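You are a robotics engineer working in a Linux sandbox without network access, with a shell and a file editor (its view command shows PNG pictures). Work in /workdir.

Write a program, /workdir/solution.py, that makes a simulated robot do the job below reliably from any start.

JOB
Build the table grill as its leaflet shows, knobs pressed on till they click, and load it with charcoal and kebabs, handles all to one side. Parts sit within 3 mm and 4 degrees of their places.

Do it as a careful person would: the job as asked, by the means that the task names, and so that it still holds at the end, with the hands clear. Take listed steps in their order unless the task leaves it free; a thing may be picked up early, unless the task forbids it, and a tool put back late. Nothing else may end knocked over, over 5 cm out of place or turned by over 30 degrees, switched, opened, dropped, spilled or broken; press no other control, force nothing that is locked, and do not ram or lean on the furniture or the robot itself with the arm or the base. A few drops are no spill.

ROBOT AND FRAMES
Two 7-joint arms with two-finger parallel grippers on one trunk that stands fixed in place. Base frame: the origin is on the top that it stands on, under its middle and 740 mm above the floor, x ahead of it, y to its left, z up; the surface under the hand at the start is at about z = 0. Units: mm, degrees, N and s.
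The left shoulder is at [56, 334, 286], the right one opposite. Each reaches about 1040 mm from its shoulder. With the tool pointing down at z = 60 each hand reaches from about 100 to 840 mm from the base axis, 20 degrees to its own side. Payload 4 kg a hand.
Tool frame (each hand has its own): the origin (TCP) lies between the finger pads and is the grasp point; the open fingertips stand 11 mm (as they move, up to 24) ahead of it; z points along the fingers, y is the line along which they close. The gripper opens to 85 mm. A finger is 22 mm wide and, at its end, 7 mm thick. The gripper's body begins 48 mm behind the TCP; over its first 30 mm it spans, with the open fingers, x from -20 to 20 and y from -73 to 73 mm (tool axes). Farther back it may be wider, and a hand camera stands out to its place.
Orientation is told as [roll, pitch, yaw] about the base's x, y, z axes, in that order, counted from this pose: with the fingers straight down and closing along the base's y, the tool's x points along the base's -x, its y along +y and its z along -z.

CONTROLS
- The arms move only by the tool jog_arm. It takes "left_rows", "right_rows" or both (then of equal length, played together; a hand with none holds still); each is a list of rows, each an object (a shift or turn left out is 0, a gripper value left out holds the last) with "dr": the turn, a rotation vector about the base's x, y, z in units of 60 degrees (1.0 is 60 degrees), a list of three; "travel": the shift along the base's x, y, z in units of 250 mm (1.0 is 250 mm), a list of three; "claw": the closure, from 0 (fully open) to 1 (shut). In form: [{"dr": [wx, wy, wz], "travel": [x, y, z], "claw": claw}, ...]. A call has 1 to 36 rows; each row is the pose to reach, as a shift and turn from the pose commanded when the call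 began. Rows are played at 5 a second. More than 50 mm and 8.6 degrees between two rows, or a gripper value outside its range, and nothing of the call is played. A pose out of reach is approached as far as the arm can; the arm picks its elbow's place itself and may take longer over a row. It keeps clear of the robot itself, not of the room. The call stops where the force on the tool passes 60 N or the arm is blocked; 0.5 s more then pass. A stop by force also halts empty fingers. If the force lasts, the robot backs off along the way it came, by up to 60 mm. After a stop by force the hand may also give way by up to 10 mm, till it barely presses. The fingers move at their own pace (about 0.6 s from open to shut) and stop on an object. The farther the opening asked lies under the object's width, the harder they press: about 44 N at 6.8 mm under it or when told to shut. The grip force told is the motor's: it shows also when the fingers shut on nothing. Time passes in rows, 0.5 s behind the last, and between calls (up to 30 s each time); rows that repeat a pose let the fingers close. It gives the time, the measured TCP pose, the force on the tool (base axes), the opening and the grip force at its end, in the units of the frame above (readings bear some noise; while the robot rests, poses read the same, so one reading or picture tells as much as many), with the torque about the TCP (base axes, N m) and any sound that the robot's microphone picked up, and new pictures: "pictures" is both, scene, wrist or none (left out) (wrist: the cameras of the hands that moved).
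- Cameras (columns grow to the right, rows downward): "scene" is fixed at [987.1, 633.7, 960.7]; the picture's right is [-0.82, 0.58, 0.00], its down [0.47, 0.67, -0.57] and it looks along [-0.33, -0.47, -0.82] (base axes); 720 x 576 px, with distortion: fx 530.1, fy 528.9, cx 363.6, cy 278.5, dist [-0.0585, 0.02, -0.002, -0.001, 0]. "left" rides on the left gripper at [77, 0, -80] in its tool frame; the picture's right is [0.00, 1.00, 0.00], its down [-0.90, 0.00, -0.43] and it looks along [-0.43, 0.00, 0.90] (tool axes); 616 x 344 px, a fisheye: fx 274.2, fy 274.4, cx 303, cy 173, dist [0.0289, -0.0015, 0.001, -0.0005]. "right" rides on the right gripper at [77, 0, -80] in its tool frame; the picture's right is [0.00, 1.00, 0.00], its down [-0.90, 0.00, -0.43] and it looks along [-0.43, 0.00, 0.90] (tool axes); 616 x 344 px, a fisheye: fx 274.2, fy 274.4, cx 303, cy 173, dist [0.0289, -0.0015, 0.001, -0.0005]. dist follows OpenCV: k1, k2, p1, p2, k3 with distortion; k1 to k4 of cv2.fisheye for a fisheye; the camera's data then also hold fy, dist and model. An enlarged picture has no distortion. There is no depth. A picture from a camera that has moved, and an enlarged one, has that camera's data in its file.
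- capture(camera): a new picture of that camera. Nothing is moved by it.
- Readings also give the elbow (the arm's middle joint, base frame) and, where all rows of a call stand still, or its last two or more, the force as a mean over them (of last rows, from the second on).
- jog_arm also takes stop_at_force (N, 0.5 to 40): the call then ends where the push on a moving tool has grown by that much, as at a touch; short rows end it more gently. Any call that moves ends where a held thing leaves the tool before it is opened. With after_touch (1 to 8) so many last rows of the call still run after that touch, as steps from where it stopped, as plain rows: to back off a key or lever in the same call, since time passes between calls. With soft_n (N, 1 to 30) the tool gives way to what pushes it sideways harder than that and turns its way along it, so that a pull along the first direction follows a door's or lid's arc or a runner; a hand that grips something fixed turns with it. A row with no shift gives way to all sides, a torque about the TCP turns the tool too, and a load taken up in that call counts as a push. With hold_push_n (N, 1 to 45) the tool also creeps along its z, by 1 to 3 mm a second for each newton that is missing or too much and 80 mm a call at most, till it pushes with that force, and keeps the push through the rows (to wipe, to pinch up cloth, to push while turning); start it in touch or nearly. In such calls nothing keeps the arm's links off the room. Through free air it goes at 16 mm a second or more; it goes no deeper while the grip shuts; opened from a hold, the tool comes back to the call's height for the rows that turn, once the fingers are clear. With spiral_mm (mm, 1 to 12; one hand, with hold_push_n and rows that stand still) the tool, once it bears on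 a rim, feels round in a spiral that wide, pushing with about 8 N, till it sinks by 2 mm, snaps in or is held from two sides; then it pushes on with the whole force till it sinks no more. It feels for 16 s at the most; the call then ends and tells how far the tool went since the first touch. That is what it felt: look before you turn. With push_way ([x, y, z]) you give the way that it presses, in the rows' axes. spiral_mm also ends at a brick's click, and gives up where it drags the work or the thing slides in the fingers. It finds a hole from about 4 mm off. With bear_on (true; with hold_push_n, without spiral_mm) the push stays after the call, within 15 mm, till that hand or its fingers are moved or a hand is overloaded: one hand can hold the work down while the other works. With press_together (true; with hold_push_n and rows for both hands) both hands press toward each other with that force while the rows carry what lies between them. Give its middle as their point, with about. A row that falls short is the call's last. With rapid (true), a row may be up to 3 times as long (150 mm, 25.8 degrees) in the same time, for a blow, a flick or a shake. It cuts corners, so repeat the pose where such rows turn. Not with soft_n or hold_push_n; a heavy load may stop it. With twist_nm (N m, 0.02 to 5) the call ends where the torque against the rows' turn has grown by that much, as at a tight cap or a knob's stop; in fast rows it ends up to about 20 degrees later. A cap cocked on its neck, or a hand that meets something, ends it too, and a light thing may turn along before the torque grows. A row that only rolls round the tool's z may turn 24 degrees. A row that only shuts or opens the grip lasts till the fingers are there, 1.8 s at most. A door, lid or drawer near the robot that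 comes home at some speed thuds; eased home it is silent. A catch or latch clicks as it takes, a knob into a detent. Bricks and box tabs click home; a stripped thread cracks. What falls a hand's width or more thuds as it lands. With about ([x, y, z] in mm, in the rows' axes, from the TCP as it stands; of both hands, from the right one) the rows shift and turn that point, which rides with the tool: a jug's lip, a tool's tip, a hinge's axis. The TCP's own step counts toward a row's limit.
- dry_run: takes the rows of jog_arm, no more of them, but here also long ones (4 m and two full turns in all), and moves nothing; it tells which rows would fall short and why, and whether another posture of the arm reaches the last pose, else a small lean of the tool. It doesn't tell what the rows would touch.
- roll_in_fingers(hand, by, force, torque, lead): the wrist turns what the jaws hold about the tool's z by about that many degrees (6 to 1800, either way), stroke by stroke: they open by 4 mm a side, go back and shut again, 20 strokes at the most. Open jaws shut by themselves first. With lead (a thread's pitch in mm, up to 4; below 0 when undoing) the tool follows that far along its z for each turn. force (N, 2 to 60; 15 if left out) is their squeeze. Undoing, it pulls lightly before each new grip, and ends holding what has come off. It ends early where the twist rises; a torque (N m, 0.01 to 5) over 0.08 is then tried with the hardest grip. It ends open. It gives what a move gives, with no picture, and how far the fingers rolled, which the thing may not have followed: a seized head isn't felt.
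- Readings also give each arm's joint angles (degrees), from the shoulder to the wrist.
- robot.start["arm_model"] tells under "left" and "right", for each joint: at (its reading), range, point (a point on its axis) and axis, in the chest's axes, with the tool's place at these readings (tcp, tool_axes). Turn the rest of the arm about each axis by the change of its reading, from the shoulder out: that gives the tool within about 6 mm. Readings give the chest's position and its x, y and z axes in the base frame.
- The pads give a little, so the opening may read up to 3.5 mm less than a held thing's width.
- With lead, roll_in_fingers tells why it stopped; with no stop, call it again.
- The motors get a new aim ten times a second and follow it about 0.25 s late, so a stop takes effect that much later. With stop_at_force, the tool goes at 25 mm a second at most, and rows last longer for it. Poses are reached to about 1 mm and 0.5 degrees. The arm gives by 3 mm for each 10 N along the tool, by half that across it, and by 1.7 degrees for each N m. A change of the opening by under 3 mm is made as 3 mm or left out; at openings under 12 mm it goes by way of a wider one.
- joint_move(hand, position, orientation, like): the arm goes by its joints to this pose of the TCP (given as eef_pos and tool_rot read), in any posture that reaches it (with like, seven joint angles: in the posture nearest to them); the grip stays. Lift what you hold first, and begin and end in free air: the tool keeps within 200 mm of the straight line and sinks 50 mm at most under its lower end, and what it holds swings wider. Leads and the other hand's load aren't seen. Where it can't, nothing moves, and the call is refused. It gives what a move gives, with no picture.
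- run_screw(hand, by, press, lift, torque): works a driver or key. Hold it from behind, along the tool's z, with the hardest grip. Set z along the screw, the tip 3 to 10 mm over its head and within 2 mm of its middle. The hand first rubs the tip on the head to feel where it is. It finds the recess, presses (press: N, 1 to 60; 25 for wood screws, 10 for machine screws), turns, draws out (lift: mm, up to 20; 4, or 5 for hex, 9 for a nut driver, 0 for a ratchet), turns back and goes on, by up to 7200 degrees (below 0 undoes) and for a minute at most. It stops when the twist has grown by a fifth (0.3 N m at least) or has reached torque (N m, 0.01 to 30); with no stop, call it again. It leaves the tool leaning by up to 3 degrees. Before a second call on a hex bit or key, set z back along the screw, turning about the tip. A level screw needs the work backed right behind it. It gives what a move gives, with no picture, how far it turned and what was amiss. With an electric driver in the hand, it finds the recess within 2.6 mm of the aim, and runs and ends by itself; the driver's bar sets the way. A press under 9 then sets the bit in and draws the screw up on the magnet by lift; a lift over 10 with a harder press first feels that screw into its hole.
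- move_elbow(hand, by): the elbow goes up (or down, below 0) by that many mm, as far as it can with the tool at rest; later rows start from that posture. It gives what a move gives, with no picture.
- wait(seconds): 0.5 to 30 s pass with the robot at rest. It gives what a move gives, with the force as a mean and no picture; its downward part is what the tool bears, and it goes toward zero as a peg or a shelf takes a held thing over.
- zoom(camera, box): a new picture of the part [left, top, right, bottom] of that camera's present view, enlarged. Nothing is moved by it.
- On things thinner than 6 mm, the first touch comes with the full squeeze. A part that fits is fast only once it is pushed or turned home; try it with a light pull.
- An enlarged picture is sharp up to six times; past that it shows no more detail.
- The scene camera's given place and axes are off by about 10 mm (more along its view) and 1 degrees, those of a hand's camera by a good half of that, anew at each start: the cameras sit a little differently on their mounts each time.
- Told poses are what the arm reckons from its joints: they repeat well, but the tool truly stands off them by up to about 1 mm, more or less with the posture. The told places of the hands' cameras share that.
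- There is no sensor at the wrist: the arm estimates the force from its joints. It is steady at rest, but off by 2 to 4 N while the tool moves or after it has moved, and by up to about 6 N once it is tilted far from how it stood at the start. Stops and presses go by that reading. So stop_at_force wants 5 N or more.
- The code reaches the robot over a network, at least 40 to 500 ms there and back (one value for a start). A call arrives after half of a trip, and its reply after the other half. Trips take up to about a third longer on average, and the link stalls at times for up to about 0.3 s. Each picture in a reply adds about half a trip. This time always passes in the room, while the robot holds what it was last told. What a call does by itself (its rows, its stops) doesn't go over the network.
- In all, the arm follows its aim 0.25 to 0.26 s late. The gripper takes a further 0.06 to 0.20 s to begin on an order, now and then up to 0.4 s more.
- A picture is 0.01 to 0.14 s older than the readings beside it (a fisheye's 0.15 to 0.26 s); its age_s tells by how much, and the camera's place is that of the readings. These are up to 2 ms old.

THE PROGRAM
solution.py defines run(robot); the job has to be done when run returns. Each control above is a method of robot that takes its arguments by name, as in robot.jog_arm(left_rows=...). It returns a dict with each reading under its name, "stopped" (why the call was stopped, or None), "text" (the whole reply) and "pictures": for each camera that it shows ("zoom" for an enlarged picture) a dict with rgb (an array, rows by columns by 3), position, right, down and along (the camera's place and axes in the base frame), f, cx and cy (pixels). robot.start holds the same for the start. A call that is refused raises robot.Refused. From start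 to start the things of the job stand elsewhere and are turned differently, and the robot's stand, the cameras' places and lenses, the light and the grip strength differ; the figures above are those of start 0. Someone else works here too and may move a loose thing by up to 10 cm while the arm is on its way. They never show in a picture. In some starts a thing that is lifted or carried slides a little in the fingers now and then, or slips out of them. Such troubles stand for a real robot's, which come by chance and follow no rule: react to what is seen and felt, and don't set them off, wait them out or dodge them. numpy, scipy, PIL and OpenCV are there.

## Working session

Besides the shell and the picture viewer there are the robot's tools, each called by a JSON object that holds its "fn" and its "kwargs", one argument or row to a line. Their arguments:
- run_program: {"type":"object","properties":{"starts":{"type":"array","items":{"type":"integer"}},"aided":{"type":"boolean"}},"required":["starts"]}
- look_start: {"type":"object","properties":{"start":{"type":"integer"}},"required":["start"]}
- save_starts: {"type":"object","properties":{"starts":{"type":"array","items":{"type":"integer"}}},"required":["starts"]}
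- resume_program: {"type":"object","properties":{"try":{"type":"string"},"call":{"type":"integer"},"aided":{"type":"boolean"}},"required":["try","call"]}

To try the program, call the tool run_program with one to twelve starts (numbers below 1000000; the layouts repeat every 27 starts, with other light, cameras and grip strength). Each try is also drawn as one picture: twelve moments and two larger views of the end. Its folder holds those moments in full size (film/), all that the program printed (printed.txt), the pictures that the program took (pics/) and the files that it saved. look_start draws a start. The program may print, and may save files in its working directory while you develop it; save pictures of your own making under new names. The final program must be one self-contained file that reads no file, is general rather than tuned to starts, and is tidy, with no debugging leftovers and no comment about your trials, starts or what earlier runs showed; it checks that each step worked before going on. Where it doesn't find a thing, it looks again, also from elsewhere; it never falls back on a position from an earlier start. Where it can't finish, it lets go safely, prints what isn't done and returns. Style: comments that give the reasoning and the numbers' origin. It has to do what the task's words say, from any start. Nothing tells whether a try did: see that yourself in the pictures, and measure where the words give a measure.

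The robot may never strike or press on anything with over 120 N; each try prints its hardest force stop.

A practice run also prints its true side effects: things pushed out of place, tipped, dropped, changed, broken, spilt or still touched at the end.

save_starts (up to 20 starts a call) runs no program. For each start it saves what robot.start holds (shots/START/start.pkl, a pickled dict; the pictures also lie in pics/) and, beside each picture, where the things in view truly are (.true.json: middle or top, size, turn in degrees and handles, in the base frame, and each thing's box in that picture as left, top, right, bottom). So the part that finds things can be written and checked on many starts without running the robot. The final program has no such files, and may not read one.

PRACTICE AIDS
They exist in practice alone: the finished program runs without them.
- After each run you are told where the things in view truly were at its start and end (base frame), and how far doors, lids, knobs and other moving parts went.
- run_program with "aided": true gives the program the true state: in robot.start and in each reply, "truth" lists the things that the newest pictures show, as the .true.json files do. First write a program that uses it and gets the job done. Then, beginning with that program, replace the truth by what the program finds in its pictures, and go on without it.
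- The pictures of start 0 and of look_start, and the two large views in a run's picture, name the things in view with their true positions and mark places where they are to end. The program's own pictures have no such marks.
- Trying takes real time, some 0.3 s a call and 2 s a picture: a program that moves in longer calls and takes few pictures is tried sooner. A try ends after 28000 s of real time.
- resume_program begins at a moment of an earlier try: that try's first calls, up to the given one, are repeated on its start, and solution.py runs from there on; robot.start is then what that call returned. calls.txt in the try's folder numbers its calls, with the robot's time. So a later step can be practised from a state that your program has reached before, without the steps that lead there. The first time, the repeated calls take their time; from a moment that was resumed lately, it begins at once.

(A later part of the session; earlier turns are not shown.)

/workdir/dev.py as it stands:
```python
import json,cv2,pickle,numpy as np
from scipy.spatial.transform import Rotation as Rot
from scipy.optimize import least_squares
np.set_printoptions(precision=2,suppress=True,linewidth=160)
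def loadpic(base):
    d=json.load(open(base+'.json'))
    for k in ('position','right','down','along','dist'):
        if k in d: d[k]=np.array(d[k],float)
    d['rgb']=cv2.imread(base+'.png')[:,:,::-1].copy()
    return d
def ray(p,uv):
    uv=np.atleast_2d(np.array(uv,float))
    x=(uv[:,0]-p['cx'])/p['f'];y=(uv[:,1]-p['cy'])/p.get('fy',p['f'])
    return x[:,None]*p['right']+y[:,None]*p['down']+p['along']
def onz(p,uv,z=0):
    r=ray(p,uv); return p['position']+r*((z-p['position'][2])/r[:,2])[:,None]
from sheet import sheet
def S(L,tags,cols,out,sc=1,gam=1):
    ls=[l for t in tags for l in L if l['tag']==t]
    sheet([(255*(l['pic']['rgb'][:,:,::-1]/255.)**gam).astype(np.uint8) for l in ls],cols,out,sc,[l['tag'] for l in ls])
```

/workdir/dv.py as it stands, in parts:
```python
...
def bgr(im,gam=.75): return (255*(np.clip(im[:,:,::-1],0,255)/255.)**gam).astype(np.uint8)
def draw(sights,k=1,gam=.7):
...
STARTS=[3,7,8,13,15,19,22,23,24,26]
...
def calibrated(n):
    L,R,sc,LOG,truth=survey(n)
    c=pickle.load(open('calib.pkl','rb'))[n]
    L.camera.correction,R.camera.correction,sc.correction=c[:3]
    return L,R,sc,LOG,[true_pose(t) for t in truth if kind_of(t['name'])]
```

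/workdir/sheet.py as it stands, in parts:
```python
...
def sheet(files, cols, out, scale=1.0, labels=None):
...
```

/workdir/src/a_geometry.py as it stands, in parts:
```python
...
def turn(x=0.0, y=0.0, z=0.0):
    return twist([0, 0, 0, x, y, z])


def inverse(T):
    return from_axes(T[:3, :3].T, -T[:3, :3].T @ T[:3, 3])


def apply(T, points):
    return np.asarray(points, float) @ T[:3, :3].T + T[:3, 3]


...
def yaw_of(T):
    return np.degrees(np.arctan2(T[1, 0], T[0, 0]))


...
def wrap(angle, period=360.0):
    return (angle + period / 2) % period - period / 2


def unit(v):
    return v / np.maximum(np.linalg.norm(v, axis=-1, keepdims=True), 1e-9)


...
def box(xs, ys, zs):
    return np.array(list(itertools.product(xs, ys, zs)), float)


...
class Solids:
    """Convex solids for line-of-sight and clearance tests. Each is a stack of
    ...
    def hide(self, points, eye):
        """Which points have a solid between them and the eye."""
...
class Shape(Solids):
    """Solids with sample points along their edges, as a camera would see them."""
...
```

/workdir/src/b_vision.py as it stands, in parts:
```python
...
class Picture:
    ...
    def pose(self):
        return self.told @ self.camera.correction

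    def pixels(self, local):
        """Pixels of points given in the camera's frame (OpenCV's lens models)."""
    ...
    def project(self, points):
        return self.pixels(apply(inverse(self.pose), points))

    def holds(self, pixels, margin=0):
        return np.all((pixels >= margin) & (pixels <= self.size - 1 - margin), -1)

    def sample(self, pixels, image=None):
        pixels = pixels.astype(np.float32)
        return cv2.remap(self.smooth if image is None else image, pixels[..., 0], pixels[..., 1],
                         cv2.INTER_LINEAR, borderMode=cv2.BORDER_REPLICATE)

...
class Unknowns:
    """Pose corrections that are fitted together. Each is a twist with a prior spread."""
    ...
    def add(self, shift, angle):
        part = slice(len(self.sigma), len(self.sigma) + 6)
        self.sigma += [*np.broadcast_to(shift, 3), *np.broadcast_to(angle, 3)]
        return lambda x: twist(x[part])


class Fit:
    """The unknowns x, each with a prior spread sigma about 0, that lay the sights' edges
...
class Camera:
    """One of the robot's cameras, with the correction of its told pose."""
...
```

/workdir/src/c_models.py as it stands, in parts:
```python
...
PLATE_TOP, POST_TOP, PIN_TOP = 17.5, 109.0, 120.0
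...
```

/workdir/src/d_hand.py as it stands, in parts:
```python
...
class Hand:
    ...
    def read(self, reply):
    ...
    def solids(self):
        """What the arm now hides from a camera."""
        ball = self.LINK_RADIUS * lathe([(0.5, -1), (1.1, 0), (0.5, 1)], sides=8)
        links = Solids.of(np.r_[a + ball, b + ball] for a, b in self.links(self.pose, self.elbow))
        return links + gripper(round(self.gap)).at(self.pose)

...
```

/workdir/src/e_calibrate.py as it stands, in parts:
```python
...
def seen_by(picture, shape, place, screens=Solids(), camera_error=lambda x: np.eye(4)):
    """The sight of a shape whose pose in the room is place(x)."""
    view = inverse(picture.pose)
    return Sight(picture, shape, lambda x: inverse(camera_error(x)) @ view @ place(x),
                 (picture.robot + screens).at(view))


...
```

```bash
cd /workdir && cat > src/f_search.py <<'E'


# ----------------------------------------------------------------------------
# Finding things. Pictures from several sides are laid onto a level plane; what
# lies at that height falls together, and the rest smears out.
# ----------------------------------------------------------------------------
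REACHED_AREA = np.array([(170.0, -480.0), (930.0, 640.0)])  # all that the arms reach ahead


def ramp(value, zero, one):
    return np.clip((value - zero) / (one - zero), 0, 1)


def tones(picture, colours):
    """How much colours look like each material. They are taken relative to the table's,
    the commonest bright colour, which cancels exposure and colour cast."""
    if not hasattr(picture, "white"):
        spots = box(*(np.arange(a, b, 20) for a, b in REACHED_AREA.T), (0,))
        seen = picture.sample(picture.project(spots[in_view(picture, spots)])[None])[0]
        picture.white = np.median(seen[seen.mean(1) >= np.percentile(seen.mean(1), 60)], 0)
    r, g, b = np.moveaxis(colours / picture.white, -1, 0)
    light = (r + g + b) / 3
    red, yellow = (r - g) / (light + 0.1), (g - b) / (light + 0.1)
    neutral = ramp(np.abs(red), 0.14, 0.07) * ramp(yellow, 0.16, 0.08)
    return {"black": ramp(light, 0.72, 0.52) * neutral,
            "coal": ramp(light, 0.55, 0.38) * neutral,
            "steel": np.maximum(ramp(light, 0.9, 0.7), ramp(yellow, -0.02, -0.07)) * ramp(light, 0.3, 0.45) * neutral,
            "green": ramp(red, -0.06, -0.14) * ramp(yellow, 0.0, 0.06),
            "meat": ramp(red, 0.2, 0.33) * ramp(yellow, 0.45, 0.33),
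            "brass": ramp(yellow, 0.22, 0.4)}


def in_view(picture, points, screens=Solids()):
    local = apply(inverse(picture.pose), points)
    # The fisheye's picture fades to black about 60 degrees off its axis.
    seen = picture.holds(picture.pixels(local), 2) & (unit(local)[:, 2] > np.cos(np.radians(58)))
    seen[seen] = ~(picture.robot + screens).hide(points[seen], picture.pose[:3, 3])
    return seen


class TopView:
    """The mean tones and edge directions of some pictures on the plane at a height."""

    STEP = 2.0

    def __init__(self, pictures, screens, area, height, tone):
        self.corner = area[0]
        xs, ys = (np.arange(a, b, self.STEP) for a, b in area.T)
        grid = np.stack(np.meshgrid(xs, ys, [height], indexing="ij"), -1)[:, :, 0]
        coarse = grid[1::3, 1::3]
        total, self.views = np.zeros(grid.shape, np.float32), np.zeros(grid.shape[:2], np.float32)
        for picture in pictures:
            seen = in_view(picture, coarse.reshape(-1, 3), screens).reshape(coarse.shape[:2])
            if seen.any():
                seen = cv2.resize(seen.astype(np.float32), self.views.shape[::-1]) > 0.99
                colours = picture.sample(picture.project(grid))
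                level = np.log(colours + 40)
                gx, gy = np.gradient(level, axis=(0, 1))
                # Edge directions are doubled, so that both sides of a line add up.
                doubled = np.mean((gx + 1j * gy) ** 2, -1)
                edge = doubled / (np.abs(doubled) + 0.04 ** 2)
                total += seen[..., None] * np.dstack([tones(picture, colours)[tone], edge.real, edge.imag])
                self.views += seen
        self.layers = total / np.maximum(self.views, 1)[..., None]

    def best_places(self, look, count):
        """The places, with yaw and score, where a look matches best."""
        best, yaws = np.zeros(self.views.shape, np.float32), np.zeros(self.views.shape)
        for yaw in look.yaws:
            score = look.score(self, yaw)
            yaws[score > best], best = yaw, np.maximum(best, score)
        peaks = np.argwhere((best == cv2.dilate(best, np.ones((9, 9), np.uint8))) & (best > 0.15))
        peaks = sorted(map(tuple, peaks), key=lambda p: -best[p])[:count]
        return [(*(self.corner + self.STEP * np.array(p)), yaws[p], best[p]) for p in peaks]


class Look:
    """How a part looks from above: a rectangle of one tone at some height, with other
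    tones round it and edges along its sides."""

    def __init__(self, tone, height, length, width, margin=8.0, rounded=False):
        self.tone, self.height, self.margin, self.rounded = tone, height, margin, rounded
        self.half = np.array([length, width]) / 2
        # From one yaw to the next, the rectangle's ends move by 5 mm.
        self.yaws = [0.0] if rounded else np.linspace(0, 180, int(np.pi * length / 10), endpoint=False)

    def score(self, view, yaw):
        reach = int((np.linalg.norm(self.half) + self.margin) / view.STEP) + 2
        steps = np.arange(-reach, reach + 1) * view.STEP
        z = (steps[:, None] + 1j * steps) * np.exp(-1j * np.radians(yaw))
        if self.rounded:
            outside, normal = np.abs(z) - self.half[0], np.angle(z)
        else:
            ends, sides = np.abs(z.real) - self.half[0], np.abs(z.imag) - self.half[1]
            outside, normal = np.maximum(ends, sides), np.radians(yaw + 90 * (sides > ends))

        def mean(layer, weights, factor=1.0):
            return cv2.filter2D(view.layers[..., layer], -1, np.float32(weights * factor / weights.sum()),
                                borderType=cv2.BORDER_CONSTANT)

        border = np.abs(outside) < 3
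        tone = mean(0, outside < 0) - mean(0, (outside > 3) & (outside < 3 + self.margin))
        return 0.5 * (tone + mean(1, border, np.cos(2 * normal)) + mean(2, border, np.sin(2 * normal)))


LOOKS = {
    "frame": Look("black", PLATE_TOP, 274, 154),
    "pan": Look("steel", 19, 224, 96),
    "grate": Look("black", 24, 224, 96),
    "long wall": Look("green", 94, 235, 4),
    "short wall": Look("green", 96, 116, 4),
    "kebab": Look("meat", 17, 96, 23),
    "briquette": Look("coal", 20, 54, 30),
    "knob": Look("brass", 14, 24, 24, rounded=True),
}
E
cat > t18.py <<'E'
from dv import *
for n in map(int,sys.argv[1:]):
    L,R,sc,LOG,T=calibrated(n)
    pics=[p for t,p in LOG if t in('survey','scenet')]
    ims=[];t0=time.time()
    for k,look in LOOKS.items():
        t1=time.time()
        v=TopView(pics,Solids(),REACHED_AREA,look.height,look.tone);t2=time.time()
        c=v.best_places(look,9)
        tr=[P for kk,P in T if kk==k]
        s=''
        for x,y,yaw,sco in c:
            d=[(np.hypot(x-P[0,3],y-P[1,3]),wrap(yaw-yaw_of(P),180)) for P in tr]
            d=min(d) if d else (99,0)
            s+=' %.2f%s'%(sco,'[%.0f,%.0f]'%d if d[0]<12 else '')
        print(n,k,'%.1f %.1f'%(t2-t1,time.time()-t2),s)
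        e=np.hypot(v.layers[...,1],v.layers[...,2])
        ims.append((255*np.clip(np.dstack([v.layers[...,0],e,v.layers[...,0]]),0,1)).astype(np.uint8))
    sheet(ims,3,'view/a.png',0.9,list(LOOKS))
E
python t18.py 23
```

```text
23 frame 0.7 2.8  0.71[0,0] 0.39 0.38 0.37 0.35 0.35 0.33 0.24 0.24
23 pan 0.6 1.7  0.41 0.35 0.32 0.31 0.31 0.30 0.29 0.28 0.27
23 grate 0.6 1.7  0.64[1,-1] 0.35 0.33 0.32 0.32 0.32 0.31 0.29 0.29
23 long wall 0.6 1.8  0.52[1,1] 0.50[4,1] 0.31 0.31 0.29 0.26 0.26 0.23 0.23
23 short wall 0.6 1.3  0.58[0,2] 0.52 0.52 0.50[1,2] 0.50 0.47 0.47 0.47 0.46
23 kebab 0.6 1.0  0.71[1,-3] 0.67[2,-3] 0.66[1,-3] 0.64[2,-3] 0.27 0.27 0.26 0.26 0.24
23 briquette 0.7 0.5  0.65[3,-4] 0.63[1,-3] 0.60[3,-2] 0.59[2,-1] 0.56[1,4] 0.37 0.37 0.35 0.35
23 knob 0.7 0.0  0.74 0.73 0.70 0.62 0.21 0.20 0.18 0.18 0.18
```

View /workdir/view/a.png

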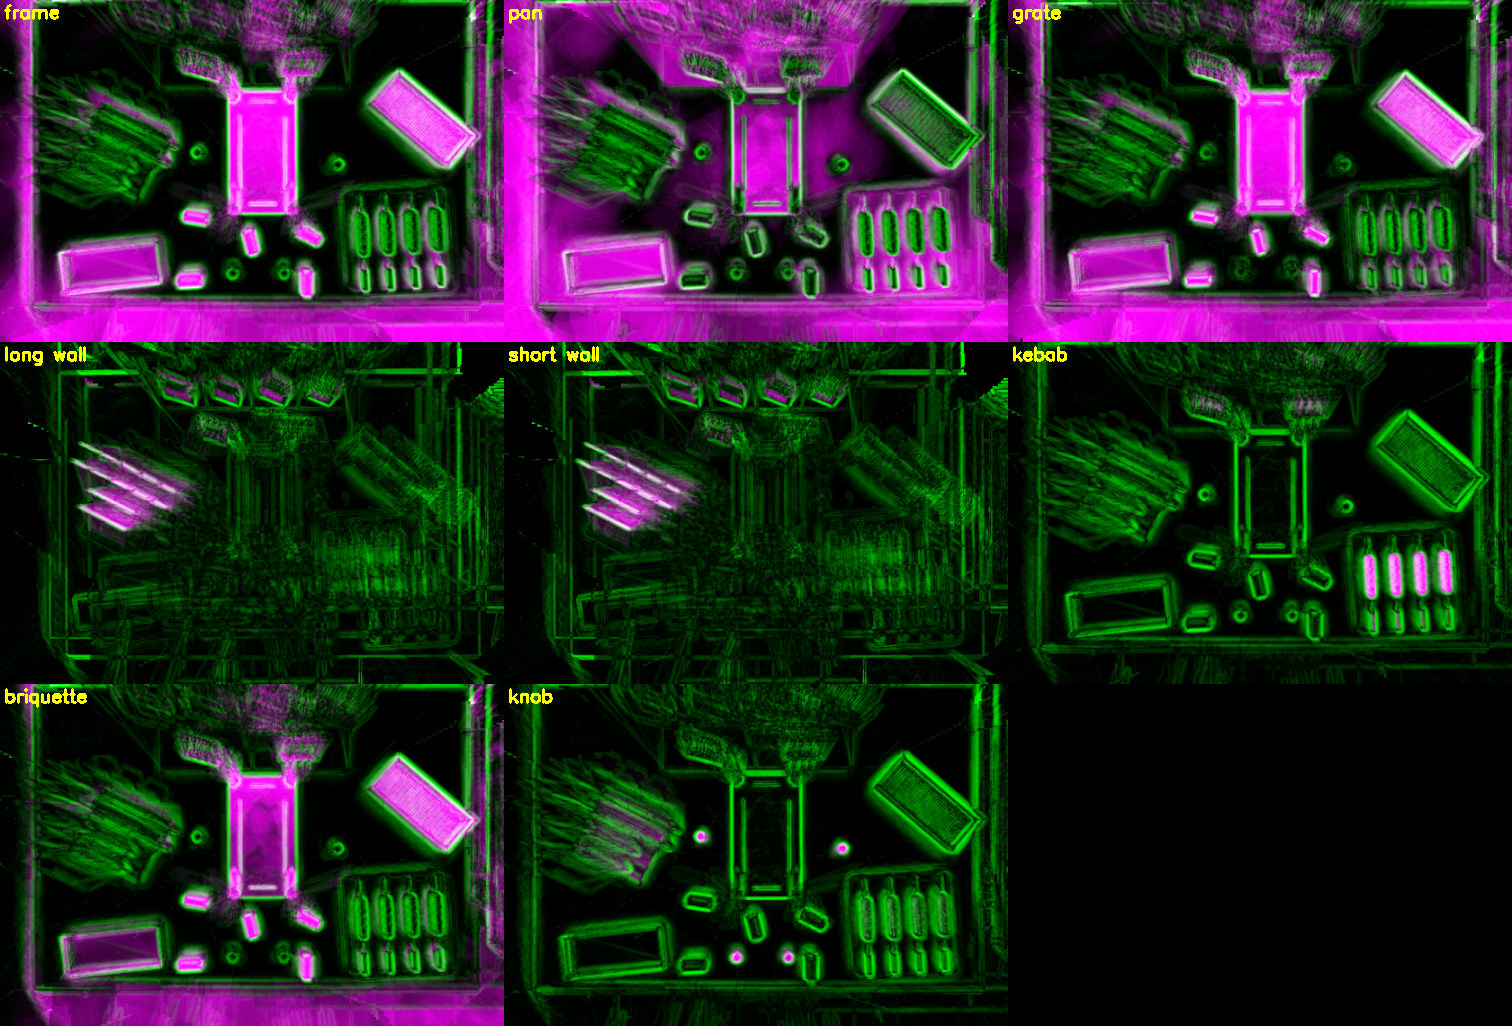

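```bash
cd /workdir && ls src && python - <<'E'
import json,glob
for f in sorted(glob.glob('shots/23/pics/*.true.json')):
    print(f,[(t['name'][-9:],t['centre']) for t in json.load(open(f))['things'] if 'pan' in t['name']])
E
python t18.py 3 7 8 13 15 19 22 24 26 | cut -c1-130
```

```text
a_geometry.py
b_vision.py
c_models.py
d_hand.py
e_calibrate.py
f_search.py
shots/23/pics/000_left.true.json [('l ash pan', [765.0, -236.0, 10.0])]
shots/23/pics/000_right.true.json [('l ash pan', [765.0, -236.0, 10.0])]
shots/23/pics/000_scene.true.json [('l ash pan', [765.0, -236.0, 10.0])]
3 frame 0.6 2.3  0.68[2,1] 0.54 0.53 0.40 0.38 0.37 0.35 0.26 0.25
3 pan 0.5 1.5  0.38 0.35 0.33 0.31 0.31 0.30 0.30 0.30 0.29
3 grate 0.5 1.5  0.70[1,-1] 0.31 0.30 0.30 0.29 0.29 0.29 0.29 0.28
3 long wall 0.5 1.5  0.52[5,-1] 0.47[3,-1] 0.33 0.32 0.32 0.31 0.31 0.30 0.30
3 short wall 0.5 1.1  0.52[2,-2] 0.50[3,-2] 0.50 0.49 0.49 0.48 0.47 0.45 0.44
3 kebab 0.5 0.8  0.69[0,3] 0.67[2,3] 0.65[1,3] 0.63[1,3] 0.26 0.26 0.25 0.25 0.25
3 briquette 0.5 0.4  0.62[1,-4] 0.61[2,-3] 0.61[4,-4] 0.59[3,-2] 0.58[4,-4] 0.37 0.36 0.34 0.34
3 knob 0.5 0.0  0.67 0.62 0.54 0.44 0.18 0.17 0.16 0.15 0.15
7 frame 0.6 2.2  0.70[1,0] 0.55 0.40 0.39 0.37 0.35 0.33 0.32 0.28
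7 pan 0.5 1.4  0.35 0.33 0.33 0.33 0.33 0.33 0.33 0.32[3,-1] 0.32
7 grate 0.5 1.4  0.68[1,-1] 0.48 0.33 0.32 0.30 0.28 0.28 0.27 0.25
7 long wall 0.5 1.4  0.51[2,-0] 0.47[2,-0] 0.31 0.31 0.30 0.29 0.29 0.29 0.28
7 short wall 0.5 1.1  0.52[3,1] 0.51 0.49 0.48 0.48[3,1] 0.47 0.46 0.43 0.42
7 kebab 0.5 0.8  0.62[3,0] 0.62[1,0] 0.59[2,0] 0.56[1,0] 0.25 0.25 0.24 0.24 0.23
7 briquette 0.5 0.4  0.66[1,-4] 0.65[1,-4] 0.63[2,-7] 0.63[3,4] 0.60[3,3] 0.35 0.33 0.33 0.32
7 knob 0.5 0.0  0.64 0.62 0.58 0.55 0.19 0.18 0.17 0.17 0.16
8 frame 0.5 2.2  0.69[1,0] 0.54 0.53 0.41 0.41 0.34 0.34 0.32 0.30
8 pan 0.5 1.4  0.40 0.35 0.33 0.31 0.31 0.30 0.30 0.30 0.30
8 grate 0.5 1.4  0.65[3,-0] 0.33 0.32 0.30 0.30 0.30 0.29 0.29 0.27
8 long wall 0.5 1.5  0.39[0,-1] 0.33 0.31 0.31[0,-1] 0.26 0.26 0.25 0.24 0.24
8 short wall 0.5 1.1  0.44 0.44[0,-2] 0.40 0.39 0.39 0.38[0,-2] 0.38 0.37 0.35
8 kebab 0.5 0.8  0.67[2,2] 0.66[2,2] 0.63[1,2] 0.62[1,2] 0.28 0.26 0.26 0.26 0.26
8 briquette 0.5 0.4  0.65[2,1] 0.64[2,-4] 0.63[1,4] 0.62[3,-7] 0.59[2,-0] 0.37 0.36 0.34 0.34
8 knob 0.5 0.0  0.76 0.63 0.63 0.63 0.17 0.17 0.17 0.17 0.16
13 frame 0.6 2.3  0.70[2,0] 0.40 0.40 0.36 0.34 0.26 0.23 0.23 0.23
13 pan 0.5 1.5  0.39 0.38[2,2] 0.34 0.34 0.33 0.33 0.31 0.31 0.30
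13 grate 0.5 1.4  0.67[4,1] 0.32 0.32 0.30 0.29 0.29 0.27 0.25 0.23
13 long wall 0.5 1.5  0.39[1,1] 0.33 0.30 0.29[1,1] 0.27 0.26 0.25 0.24 0.24
13 short wall 0.5 1.1  0.45[3,3] 0.40 0.39 0.39[1,3] 0.38 0.38 0.38 0.37 0.34
13 kebab 0.5 0.8  0.69[0,0] 0.68[2,0] 0.67[2,0] 0.64[2,0] 0.27 0.27 0.26 0.24 0.23
13 briquette 0.5 0.4  0.61[3,0] 0.61[1,1] 0.59[3,2] 0.56[1,3] 0.56[1,3] 0.40 0.37 0.36 0.33
13 knob 0.5 0.0  0.74 0.72 0.64 0.58 0.20 0.16 0.16 0.16 0.16
15 frame 0.5 2.3  0.68[0,0] 0.52 0.52 0.42 0.40 0.36 0.36 0.35 0.32
15 pan 0.5 1.4  0.35 0.33 0.32 0.31 0.31 0.30 0.30 0.29 0.27
15 grate 0.5 1.3  0.71[1,-1] 0.50 0.33 0.31 0.30 0.29 0.28 0.27 0.26
15 long wall 0.4 1.4  0.48[1,0] 0.40[3,0] 0.34 0.33 0.32 0.29 0.29 0.29 0.29
15 short wall 0.4 1.1  0.56[1,-1] 0.52[1,-1] 0.51 0.50 0.49 0.47 0.42 0.41 0.40
15 kebab 0.5 0.8  0.68[2,1] 0.64[2,1] 0.61[3,1] 0.61[3,1] 0.27 0.25 0.24 0.24 0.24
15 briquette 0.5 0.4  0.75[2,-1] 0.65[1,4] 0.64[1,3] 0.61[2,3] 0.59[4,2] 0.42 0.41 0.38 0.36
15 knob 0.5 0.0  0.70 0.63 0.61 0.60 0.18 0.17 0.16 0.16 0.16
19 frame 0.5 2.2  0.64[1,-1] 0.50 0.49 0.39 0.37 0.36 0.35 0.26 0.24
19 pan 0.5 1.4  0.37 0.32 0.32 0.32 0.30 0.30 0.30 0.29 0.29
19 grate 0.5 1.4  0.70[2,-1] 0.35 0.31 0.30 0.29 0.29 0.28 0.28 0.27
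19 long wall 0.5 1.5  0.44[4,1] 0.44[1,1] 0.32 0.31 0.30 0.27 0.21 0.20 0.20
19 short wall 0.5 1.1  0.54[0,2] 0.49[0,2] 0.45 0.42 0.41 0.41 0.39 0.39 0.39
19 kebab 0.5 0.8  0.71[1,2] 0.69[1,2] 0.68[1,2] 0.64[1,2] 0.26 0.24 0.24 0.23 0.23
19 briquette 0.5 0.4  0.62[1,-2] 0.57[5,-0] 0.57[1,4] 0.54[5,0] 0.46[4,2] 0.45 0.44 0.43 0.40
19 knob 0.5 0.0  0.64 0.61 0.47 0.41 0.17 0.17 0.17 0.17 0.17
22 frame 0.5 2.2  0.67[1,1] 0.53 0.44 0.42 0.41 0.35 0.34 0.31 0.30
22 pan 0.5 1.4  0.38 0.37 0.34 0.34 0.30 0.30 0.30 0.29 0.29
22 grate 0.4 1.4  0.71[1,-1] 0.41 0.31 0.31 0.30 0.28 0.28 0.27 0.25
22 long wall 0.4 1.5  0.45[4,-0] 0.44[2,-0] 0.41 0.36 0.30 0.23 0.23 0.20 0.20
22 short wall 0.5 1.1  0.59[1,3] 0.49[2,-2] 0.46 0.44 0.43 0.42 0.40 0.38 0.37
22 kebab 0.5 0.8  0.69[1,2] 0.67[1,2] 0.65[1,2] 0.63[2,2] 0.27 0.26 0.26 0.25 0.24
22 briquette 0.4 0.4  0.63[2,2] 0.61[3,3] 0.60[4,-5] 0.57[4,2] 0.57[3,3] 0.47 0.40 0.39 0.37
22 knob 0.5 0.0  0.69 0.67 0.61 0.55 0.19 0.18 0.17 0.16 0.16
24 frame 0.6 2.1  0.64[1,-0] 0.49 0.49 0.40 0.39 0.36 0.35 0.34 0.33
24 pan 0.5 1.4  0.36 0.32 0.31 0.31 0.30[3,1] 0.30 0.30 0.30 0.29
24 grate 0.5 1.4  0.71[1,1] 0.31 0.31 0.31 0.29 0.28 0.27 0.27 0.27
24 long wall 0.5 1.5  0.50[1,0] 0.45[3,0] 0.43 0.38 0.33 0.31 0.29 0.28 0.25
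24 short wall 0.5 1.1  0.51 0.50[2,-1] 0.50[3,-1] 0.48 0.48 0.46 0.46 0.46 0.45
24 kebab 0.5 0.9  0.69[1,4] 0.66[1,4] 0.66[1,-2] 0.63[1,4] 0.26 0.25 0.24 0.24 0.22
24 briquette 0.6 0.5  0.64[1,-3] 0.63[1,3] 0.62[2,-4] 0.58[1,0] 0.57[2,-4] 0.40 0.38 0.34 0.32
24 knob 0.6 0.0  0.64 0.63 0.61 0.55 0.21 0.19 0.17 0.17 0.16
26 frame 0.7 2.7  0.69[1,1] 0.55 0.54 0.42 0.41 0.37 0.35 0.35 0.35
26 pan 0.6 1.6  0.35 0.32 0.31 0.31 0.31 0.30 0.30 0.29 0.29
26 grate 0.5 1.3  0.78[2,0] 0.33 0.33 0.30 0.30 0.29 0.29 0.28 0.28
26 long wall 0.5 1.3  0.52[1,-1] 0.45[1,-1] 0.30 0.30 0.30 0.29 0.29 0.22 0.21
26 short wall 0.5 1.0  0.57[3,0] 0.51[1,0] 0.51 0.51 0.50 0.49 0.48 0.45 0.44
26 kebab 0.5 0.7  0.67[2,3] 0.64[3,3] 0.63[4,3] 0.61[2,3] 0.30 0.27 0.26 0.26 0.26
26 briquette 0.5 0.4  0.62[2,0] 0.60[1,-0] 0.59[2,4] 0.59[1,-4] 0.56[1,-2] 0.43 0.42 0.39 0.35
26 knob 0.5 0.0  0.75 0.68 0.63 0.61 0.16 0.16 0.16 0.16 0.15
```

```bash
cd /workdir && cat > t19.py <<'E'
from dv import *
ims=[]
for n in STARTS:
    L,R,sc,LOG,T=calibrated(n)
    pics=[p for t,p in LOG if t in('survey','scenet')]
    P=[P for k,P in T if k=='pan'][0]
    area=np.array([P[:2,3]-150,P[:2,3]+150])
    for tone in('steel','black'):
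        v=TopView(pics,Solids(),area,19,tone)
        e=np.hypot(v.layers[...,1],v.layers[...,2])
        im=cv2.resize((255*np.clip(np.dstack([v.layers[...,0],e,v.layers[...,0]]),0,1)).astype(np.uint8),None,fx=2,fy=2)
        for c in apply(P,box((-112,112),(-48,48),(0,))): cv2.circle(im,tuple((c[:2]-area[0])[::-1].astype(int)),3,(0,255,255),-1)
        ims.append(im)
sheet(ims,6,'view/a.png',0.8)
E
python t19.py
```

```text
(no output)
```

View /workdir/view/a.png

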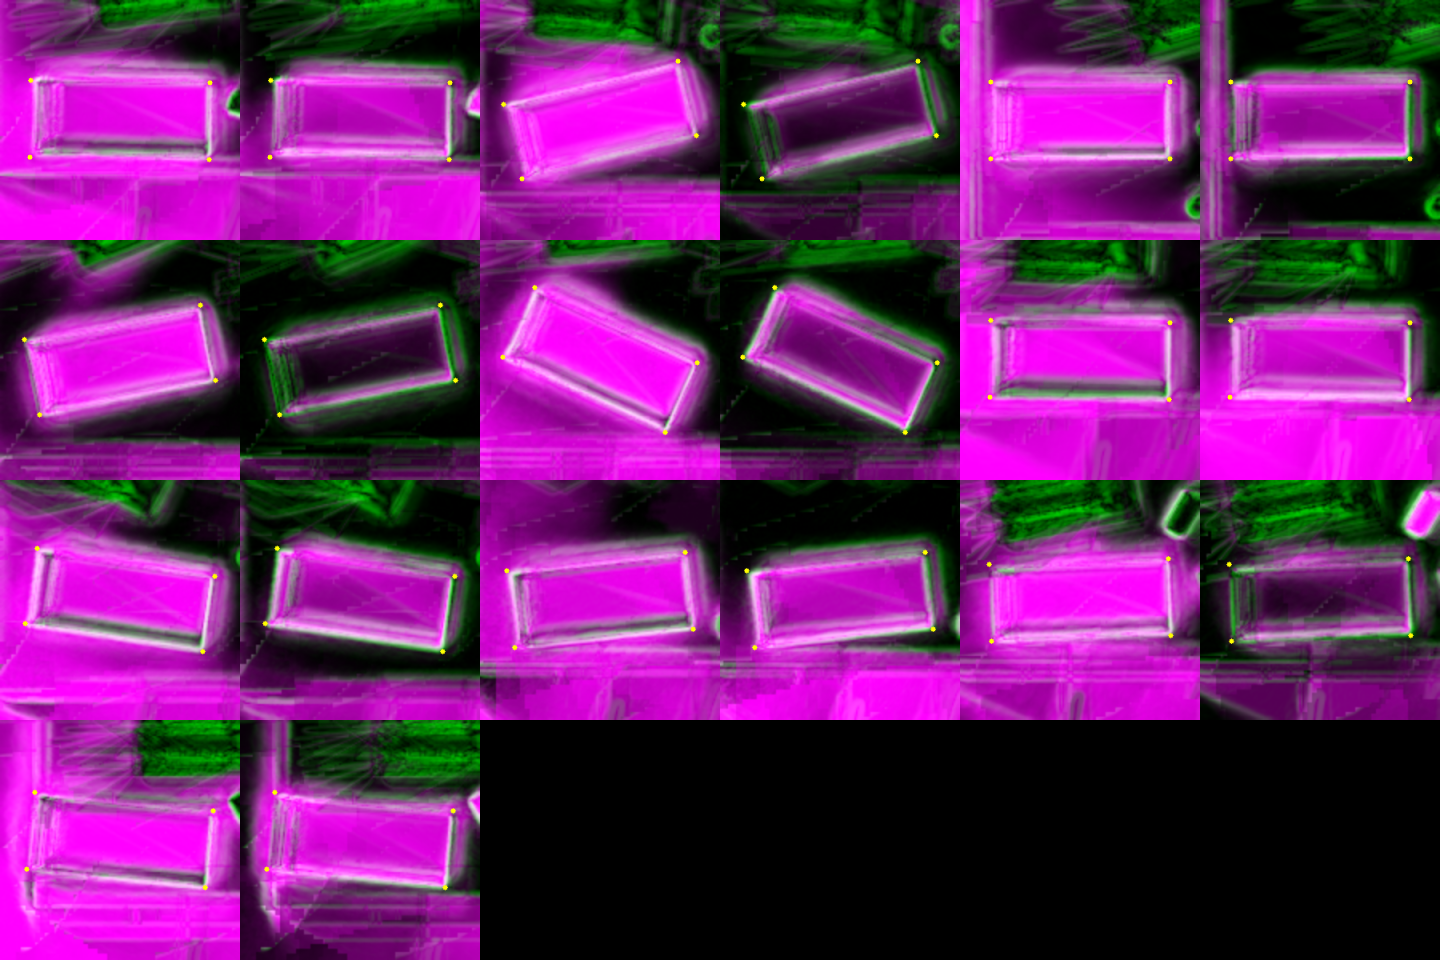

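```bash
cd /workdir && python - <<'E'
s=open('src/f_search.py').read()
a=s.index('class Look:');b=s.index('LOOKS = {')
s=s[:a]+'''class Look:
    """How a part looks from above: a rectangle of one tone at some height, with edges
    along all its sides, and with other tones in a margin round it."""

    def __init__(self, tone, height, length, width, margin=8.0):
        self.tone, self.height, self.margin = tone, height, margin
        self.half = np.array([length, width]) / 2
        # From one yaw to the next, the rectangle's ends move by 5 mm.
        self.yaws = np.linspace(0, 180, int(np.pi * length / 10), endpoint=False)

    def score(self, view, yaw):
        def mean(layer, where):
            return cv2.filter2D(layer, -1, np.float32(where / where.sum()), borderType=cv2.BORDER_CONSTANT)

        reach = int((np.linalg.norm(self.half) + self.margin) / view.STEP) + 3
        steps = np.arange(-reach, reach + 1) * view.STEP
        z = (steps[:, None] + 1j * steps) * np.exp(-1j * np.radians(yaw))
        past_end, past_side = np.abs(z.real) - self.half[0], np.abs(z.imag) - self.half[1]
        outside = np.maximum(past_end, past_side)
        tone = mean(view.tone, outside < 0)
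        if self.margin:
            tone *= 1 - mean(view.tone, (outside > 3) & (outside < 3 + self.margin))
        across = np.float32((view.edges * np.exp(-2j * np.radians(yaw))).real)
        border = np.abs(outside) < 3
        sides = [mean(-across, border & (past_side > past_end) & (s * z.imag > 0)) for s in (-1, 1)]
        if self.half[1] > 5:  # a wall is too thin to show its ends
            sides += [mean(across, border & (past_side <= past_end) & (s * z.real > 0)) for s in (-1, 1)]
        edges = np.prod(np.maximum(sides, 0.02), 0) ** (1 / len(sides))
        return np.sqrt(np.maximum(tone, 0) * edges)


'''+s[b:]
s=s.replace('''        self.layers = total / np.maximum(self.views, 1)[..., None]
''','''        total /= np.maximum(self.views, 1)[..., None]
        self.tone, self.edges = total[..., 0].copy(), total[..., 1] + 1j * total[..., 2]
''').replace('Look("steel", 19, 224, 96)','Look("steel", 19, 224, 96, margin=0)').replace('24, 24, rounded=True)','22, 22)')
open('src/f_search.py','w').write(s)
s=open('t18.py').read()
s=s[:s.index('        e=np.hypot')].replace("print(n,k,'%.1f %.1f'%(t2-t1,time.time()-t2),s)","print(k,n,s)").replace('look,9','look,7').replace("'[%.0f,%.0f]'%d","'*'")
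open('t18.py','w').write(s)
E
python t18.py 3 7 8 13 15 19 22 23 24 26 | sort | cut -c1-130
```

```text
briquette 13  0.58* 0.55* 0.54* 0.50* 0.47* 0.33 0.33
briquette 15  0.73* 0.61* 0.58* 0.57* 0.55* 0.34 0.34
briquette 19  0.59* 0.56* 0.53* 0.52* 0.44* 0.34 0.33
briquette 22  0.60* 0.59* 0.57* 0.55* 0.55* 0.36 0.31
briquette 23  0.62* 0.57* 0.56* 0.55* 0.50* 0.30 0.29
briquette 24  0.61* 0.60* 0.56* 0.55* 0.54* 0.36 0.35
briquette 26  0.58* 0.55* 0.55* 0.55* 0.53* 0.34 0.34
briquette 3  0.57* 0.57* 0.56* 0.55* 0.53* 0.34 0.33
briquette 7  0.63* 0.61* 0.60* 0.59* 0.55* 0.32 0.31
briquette 8  0.62* 0.60* 0.59* 0.59* 0.55* 0.33 0.31
frame 13  0.67* 0.37 0.37 0.31 0.30 0.30 0.30
frame 15  0.68* 0.38 0.38 0.32 0.30 0.29 0.28
frame 19  0.63* 0.37 0.36 0.30 0.30 0.28 0.23
frame 22  0.64* 0.41 0.39 0.32 0.30 0.27 0.25
frame 23  0.68* 0.36 0.35 0.30 0.28 0.27 0.25
frame 24  0.63* 0.38 0.35 0.35 0.29 0.28 0.27
frame 26  0.67* 0.39 0.39 0.38 0.32 0.31 0.30
frame 3  0.66* 0.39 0.39 0.32 0.30 0.27 0.26
frame 7  0.69* 0.39 0.39 0.31 0.30 0.28 0.28
frame 8  0.67* 0.40 0.38 0.33 0.29 0.29 0.26
grate 13  0.66* 0.42 0.34 0.32 0.32 0.27 0.24
grate 15  0.69* 0.49 0.38 0.37 0.33 0.31 0.31
grate 19  0.63* 0.42 0.34 0.33 0.32 0.31 0.25
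grate 22  0.70* 0.43 0.36 0.35 0.31 0.26 0.26
grate 23  0.64* 0.40 0.34 0.30 0.26 0.25 0.23
grate 24  0.69* 0.53 0.43 0.36 0.33 0.32 0.29
grate 26  0.75* 0.60 0.55 0.41 0.39 0.35 0.35
grate 3  0.70* 0.38 0.33 0.32 0.31 0.26 0.25
grate 7  0.69* 0.33 0.30 0.28 0.24 0.24 0.24
grate 8  0.62* 0.44 0.37 0.36 0.33 0.33 0.30
kebab 13  0.60* 0.60* 0.59* 0.58* 0.29 0.26 0.26
kebab 15  0.61* 0.58* 0.57* 0.54* 0.27 0.27 0.27
kebab 19  0.62* 0.61* 0.60* 0.58* 0.29 0.27 0.27
kebab 22  0.59* 0.59* 0.58* 0.58* 0.29 0.29 0.28
kebab 23  0.59* 0.59* 0.58* 0.58* 0.29 0.29 0.25
kebab 24  0.59* 0.58* 0.57* 0.57* 0.26 0.26 0.25
kebab 26  0.59* 0.56* 0.56* 0.56* 0.29 0.28 0.27
kebab 3  0.56* 0.54* 0.54* 0.54* 0.28 0.27 0.27
kebab 7  0.55* 0.54* 0.54* 0.53* 0.29 0.28 0.27
kebab 8  0.58* 0.58* 0.57* 0.56* 0.29 0.28 0.28
knob 13  0.53 0.51 0.49 0.44
knob 15  0.50 0.46 0.45 0.45 0.18 0.17
knob 19  0.49 0.43 0.37 0.34 0.15
knob 22  0.48 0.47 0.42 0.42 0.16 0.15
knob 23  0.54 0.53 0.52 0.47 0.21 0.18 0.16
knob 24  0.48 0.47 0.46 0.42
knob 26  0.54 0.49 0.46 0.43
knob 3  0.46 0.46 0.42 0.36 0.22 0.17
knob 7  0.47 0.46 0.41 0.41 0.17
knob 8  0.56 0.48 0.45 0.43 0.16
long wall 13  0.45* 0.39 0.38 0.34 0.34 0.31* 0.31
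long wall 15  0.51* 0.43* 0.42 0.38 0.37 0.37 0.37
long wall 19  0.49* 0.48* 0.37 0.37 0.30
long wall 22  0.50* 0.48* 0.46 0.40 0.38 0.31 0.30
long wall 23  0.55* 0.54* 0.38 0.36 0.36 0.35 0.16
long wall 24  0.54* 0.49* 0.43 0.40 0.40 0.38 0.31
long wall 26  0.55* 0.49* 0.37 0.37 0.36 0.35 0.34
long wall 3  0.56* 0.51* 0.39 0.39 0.39 0.37 0.37
long wall 7  0.56* 0.52* 0.37 0.36 0.36 0.35 0.35
long wall 8  0.43* 0.39 0.38 0.34 0.33* 0.33 0.32
pan 13  0.61* 0.54 0.44 0.37 0.37 0.37 0.37
pan 15  0.65* 0.48 0.45 0.39 0.39 0.38 0.38
pan 19  0.57* 0.50 0.44 0.41 0.41 0.41 0.40
pan 22  0.62* 0.53 0.47 0.42 0.42 0.39 0.38
pan 23  0.60* 0.50 0.43 0.39 0.35 0.35 0.35
pan 24  0.60* 0.51 0.45 0.42 0.38 0.38 0.37
pan 26  0.62* 0.49 0.39 0.39 0.37 0.37 0.37
pan 3  0.58* 0.55 0.43 0.40 0.38 0.38 0.38
pan 7  0.58* 0.56 0.46 0.42 0.40 0.37 0.36
pan 8  0.60* 0.56 0.55 0.43 0.40 0.40 0.40
short wall 13  0.49* 0.46 0.45 0.45 0.44 0.44 0.41*
short wall 15  0.58* 0.56 0.55* 0.53 0.53 0.53 0.53
short wall 19  0.58* 0.52* 0.50 0.48 0.47 0.46 0.46
short wall 22  0.63* 0.51* 0.51 0.50 0.49 0.47 0.46
short wall 23  0.61* 0.57 0.57 0.55 0.53* 0.52 0.51
short wall 24  0.57 0.54 0.54 0.54* 0.53 0.52 0.52*
short wall 26  0.59* 0.56 0.56 0.55 0.54* 0.54 0.54
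short wall 3  0.57* 0.55 0.55 0.55* 0.54 0.54 0.51
short wall 7  0.57 0.56* 0.54 0.54 0.53* 0.50 0.50
short wall 8  0.49* 0.47 0.46 0.46 0.44 0.43 0.41*
```

```bash
cd /workdir && cat > t20.py <<'E'
from dv import *
LEAF=Shape([apply(turn(y=60),box((-297,0),(-210,210),(-1,0)))],8.0)
class Rb: pass
def start(n):
    r=Rb();r.start=pickle.load(open(f'shots/{n}/start.pkl','rb'));L,R=Hand(r,'left'),Hand(r,'right');sc=Camera(r,'scene')
    for c in (L.camera,R.camera,sc): c.lens.robot=L.solids()+R.solids()
    return L,R,sc
if __name__=='__main__':
  ims=[]
  for n in range(27):
    L,R,sc=start(n);best=[]
    t0=time.time()
    for y in (-50,50,150,250):
      for yaw in (-12,0,12):
        T=pose(345,y,0,yaw)
        for s in (1,.2):
            U=Unknowns();m=U.add((30*s,40*s,5),(0.5,0.5,7*s))
            f=Fit([seen_by(sc.lens,LEAF,lambda x,T=T:T@m(x))],U.sigma,1500);T=T@m(f.x)
        best.append((f.support*f.count,f.support,T,f))
    best.sort(key=lambda b:-b[0]);h,s,T,f=best[0]
    print(n,'%.0f %.2f'%(h,s),T[:3,3],'%.1f'%yaw_of(T),[int(b[0]) for b in best[1:5]],'%.1f'%(time.time()-t0))
    im=draw(f.sights,1,1)[0];c=f.sights[0].pixels.mean(0).astype(int)
    for p,hh in zip(f.sights[0].pixels,f.sights[0].hits): cv2.circle(im,tuple(p.astype(int)),2,(0,255,0) if hh else (0,0,255),-1)
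    ims.append(cv2.getRectSubPix(im,(300,300),tuple(map(float,c))))
  sheet(ims,7,'view/a.png',.72,range(27))
E
python t20.py
```

```text
0 146 0.97 [349.33  76.71   4.95] -0.7 [145, 145, 145, 144] 0.3
1 161 0.99 [372.09  68.77   2.13] 3.7 [161, 161, 161, 160] 0.4
2 143 0.92 [377.91  60.67   9.04] -0.3 [143, 143, 143, 93] 0.3
3 164 0.95 [362.64  53.96  10.76] -1.3 [163, 163, 163, 163] 0.4
4 149 0.98 [361.18  85.58  -7.97] -0.9 [149, 149, 149, 149] 0.3
5 161 0.97 [372.49  85.8    8.6 ] 0.1 [161, 161, 161, 161] 0.3
6 126 0.82 [338.76  47.9    8.73] 1.5 [119, 119, 119, 118] 0.3
7 129 0.87 [351.44  54.86   9.41] -3.3 [129, 128, 128, 128] 0.3
8 152 0.92 [371.96 -43.5  -12.15] -4.9 [152, 152, 152, 108] 0.4
9 117 0.78 [349.84  90.05   9.92] 1.1 [117, 111, 111, 102] 0.3
10 122 0.76 [356.27  78.09   6.22] -1.9 [121, 121, 121, 112] 0.3
11 124 0.84 [407.91  72.28   9.35] -2.3 [124, 121, 108, 107] 0.3
12 152 0.99 [367.64  26.73 -10.59] -0.2 [151, 151, 100, 99] 0.3
13 104 0.80 [389.64 -50.71  -2.59] -3.1 [101, 100, 87, 82] 0.3
14 104 0.68 [382.53   9.31  -1.94] 2.8 [84, 80, 77, 71] 0.3
15 140 0.93 [345.88  91.81   0.63] -3.4 [140, 140, 139, 139] 0.3
16 153 0.99 [353.56  78.47  -4.46] -0.3 [153, 153, 153, 153] 0.3
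17 155 1.00 [410.89 154.98   4.37] 0.9 [155, 155, 104, 100] 0.3
18 155 1.00 [396.56 130.23   7.93] 1.6 [155, 155, 154, 154] 0.3
19 144 0.94 [355.03  98.73  18.32] -0.1 [144, 144, 121, 120] 0.3
20 154 0.99 [378.56  65.28  12.69] -1.4 [154, 154, 154, 145] 0.3
21 162 0.99 [370.87 104.17   1.69] 0.8 [162, 162, 162, 162] 0.3
22 149 1.00 [396.91 115.92  16.23] -2.8 [149, 149, 149, 149] 0.3
23 161 0.98 [341.43  73.12  17.55] -0.4 [160, 159, 155, 151] 0.3
24 143 0.88 [327.69  75.56  20.86] 0.1 [136, 117, 116, 115] 0.3
25 140 0.97 [386.54  80.53  -8.16] -0.1 [140, 140, 140, 100] 0.3
26 147 0.97 [370.08  96.46   8.46] 0.4 [147, 147, 147, 147] 0.3
```

View /workdir/view/a.png

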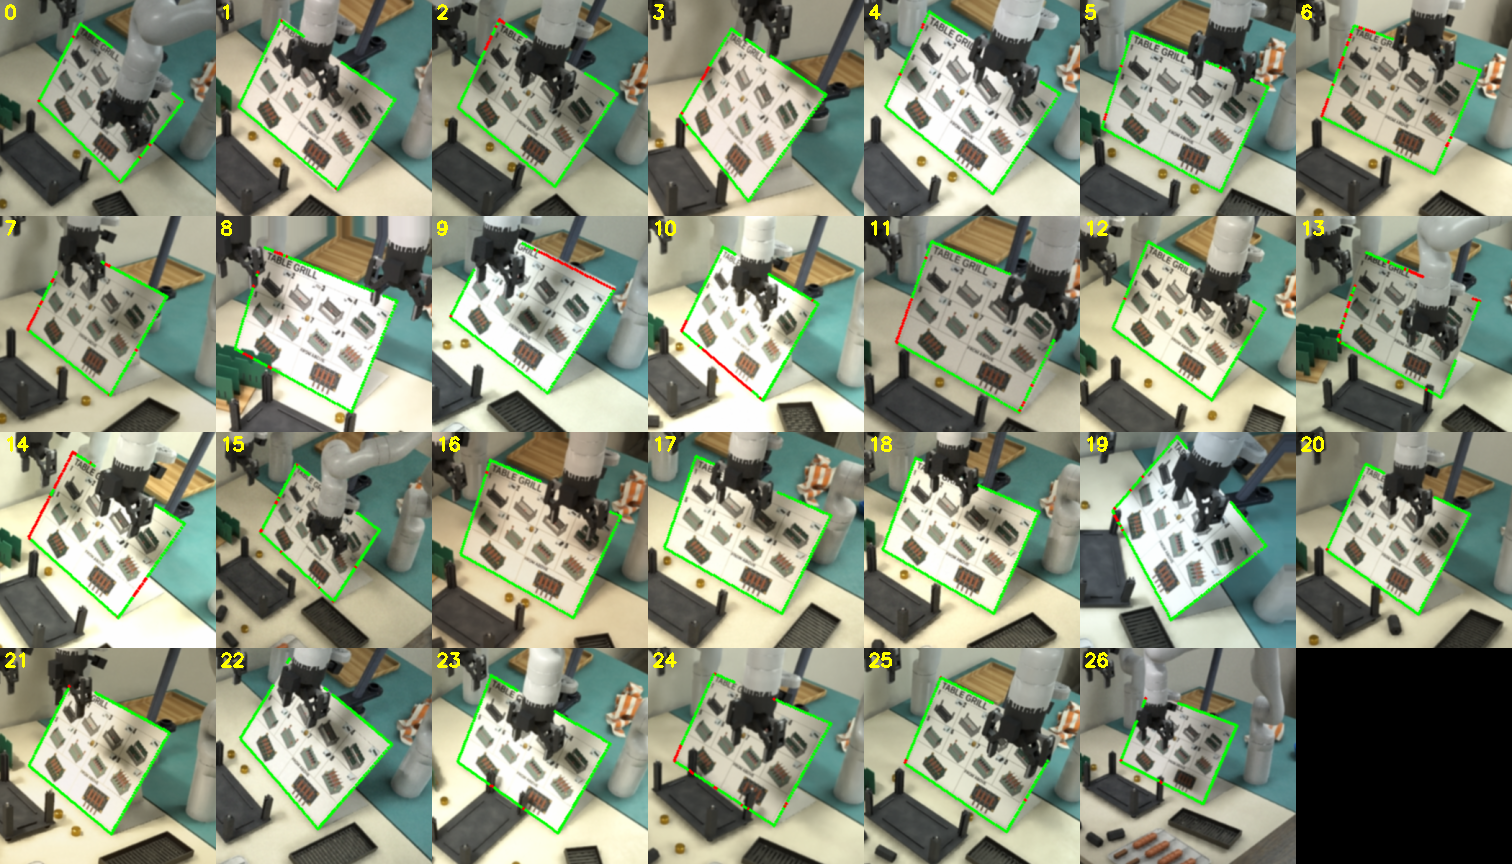

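```bash
cd /workdir && cat > t21.py <<'E'
from dv import *
from t20 import start
ims=[]
xs,ys=np.arange(0,1000,4.),np.arange(-700,800,4.)
G=np.stack(np.meshgrid(xs,ys,[0.],indexing='ij'),-1)[:,:,0]
for n in range(27):
    L,R,sc=start(n);p=sc.lens
    im=bgr(p.sample(p.project(G)),1).copy()
    for y in (-430,580): cv2.line(im,(int((y+700)/4),0),(int((y+700)/4),250),(0,0,255),1)
    cv2.line(im,(0,212),(400,212),(0,0,255),1)
    ims.append(im)
sheet(ims,6,'view/a.png',.68,range(27))
E
python t21.py
```

```text
(no output)
```

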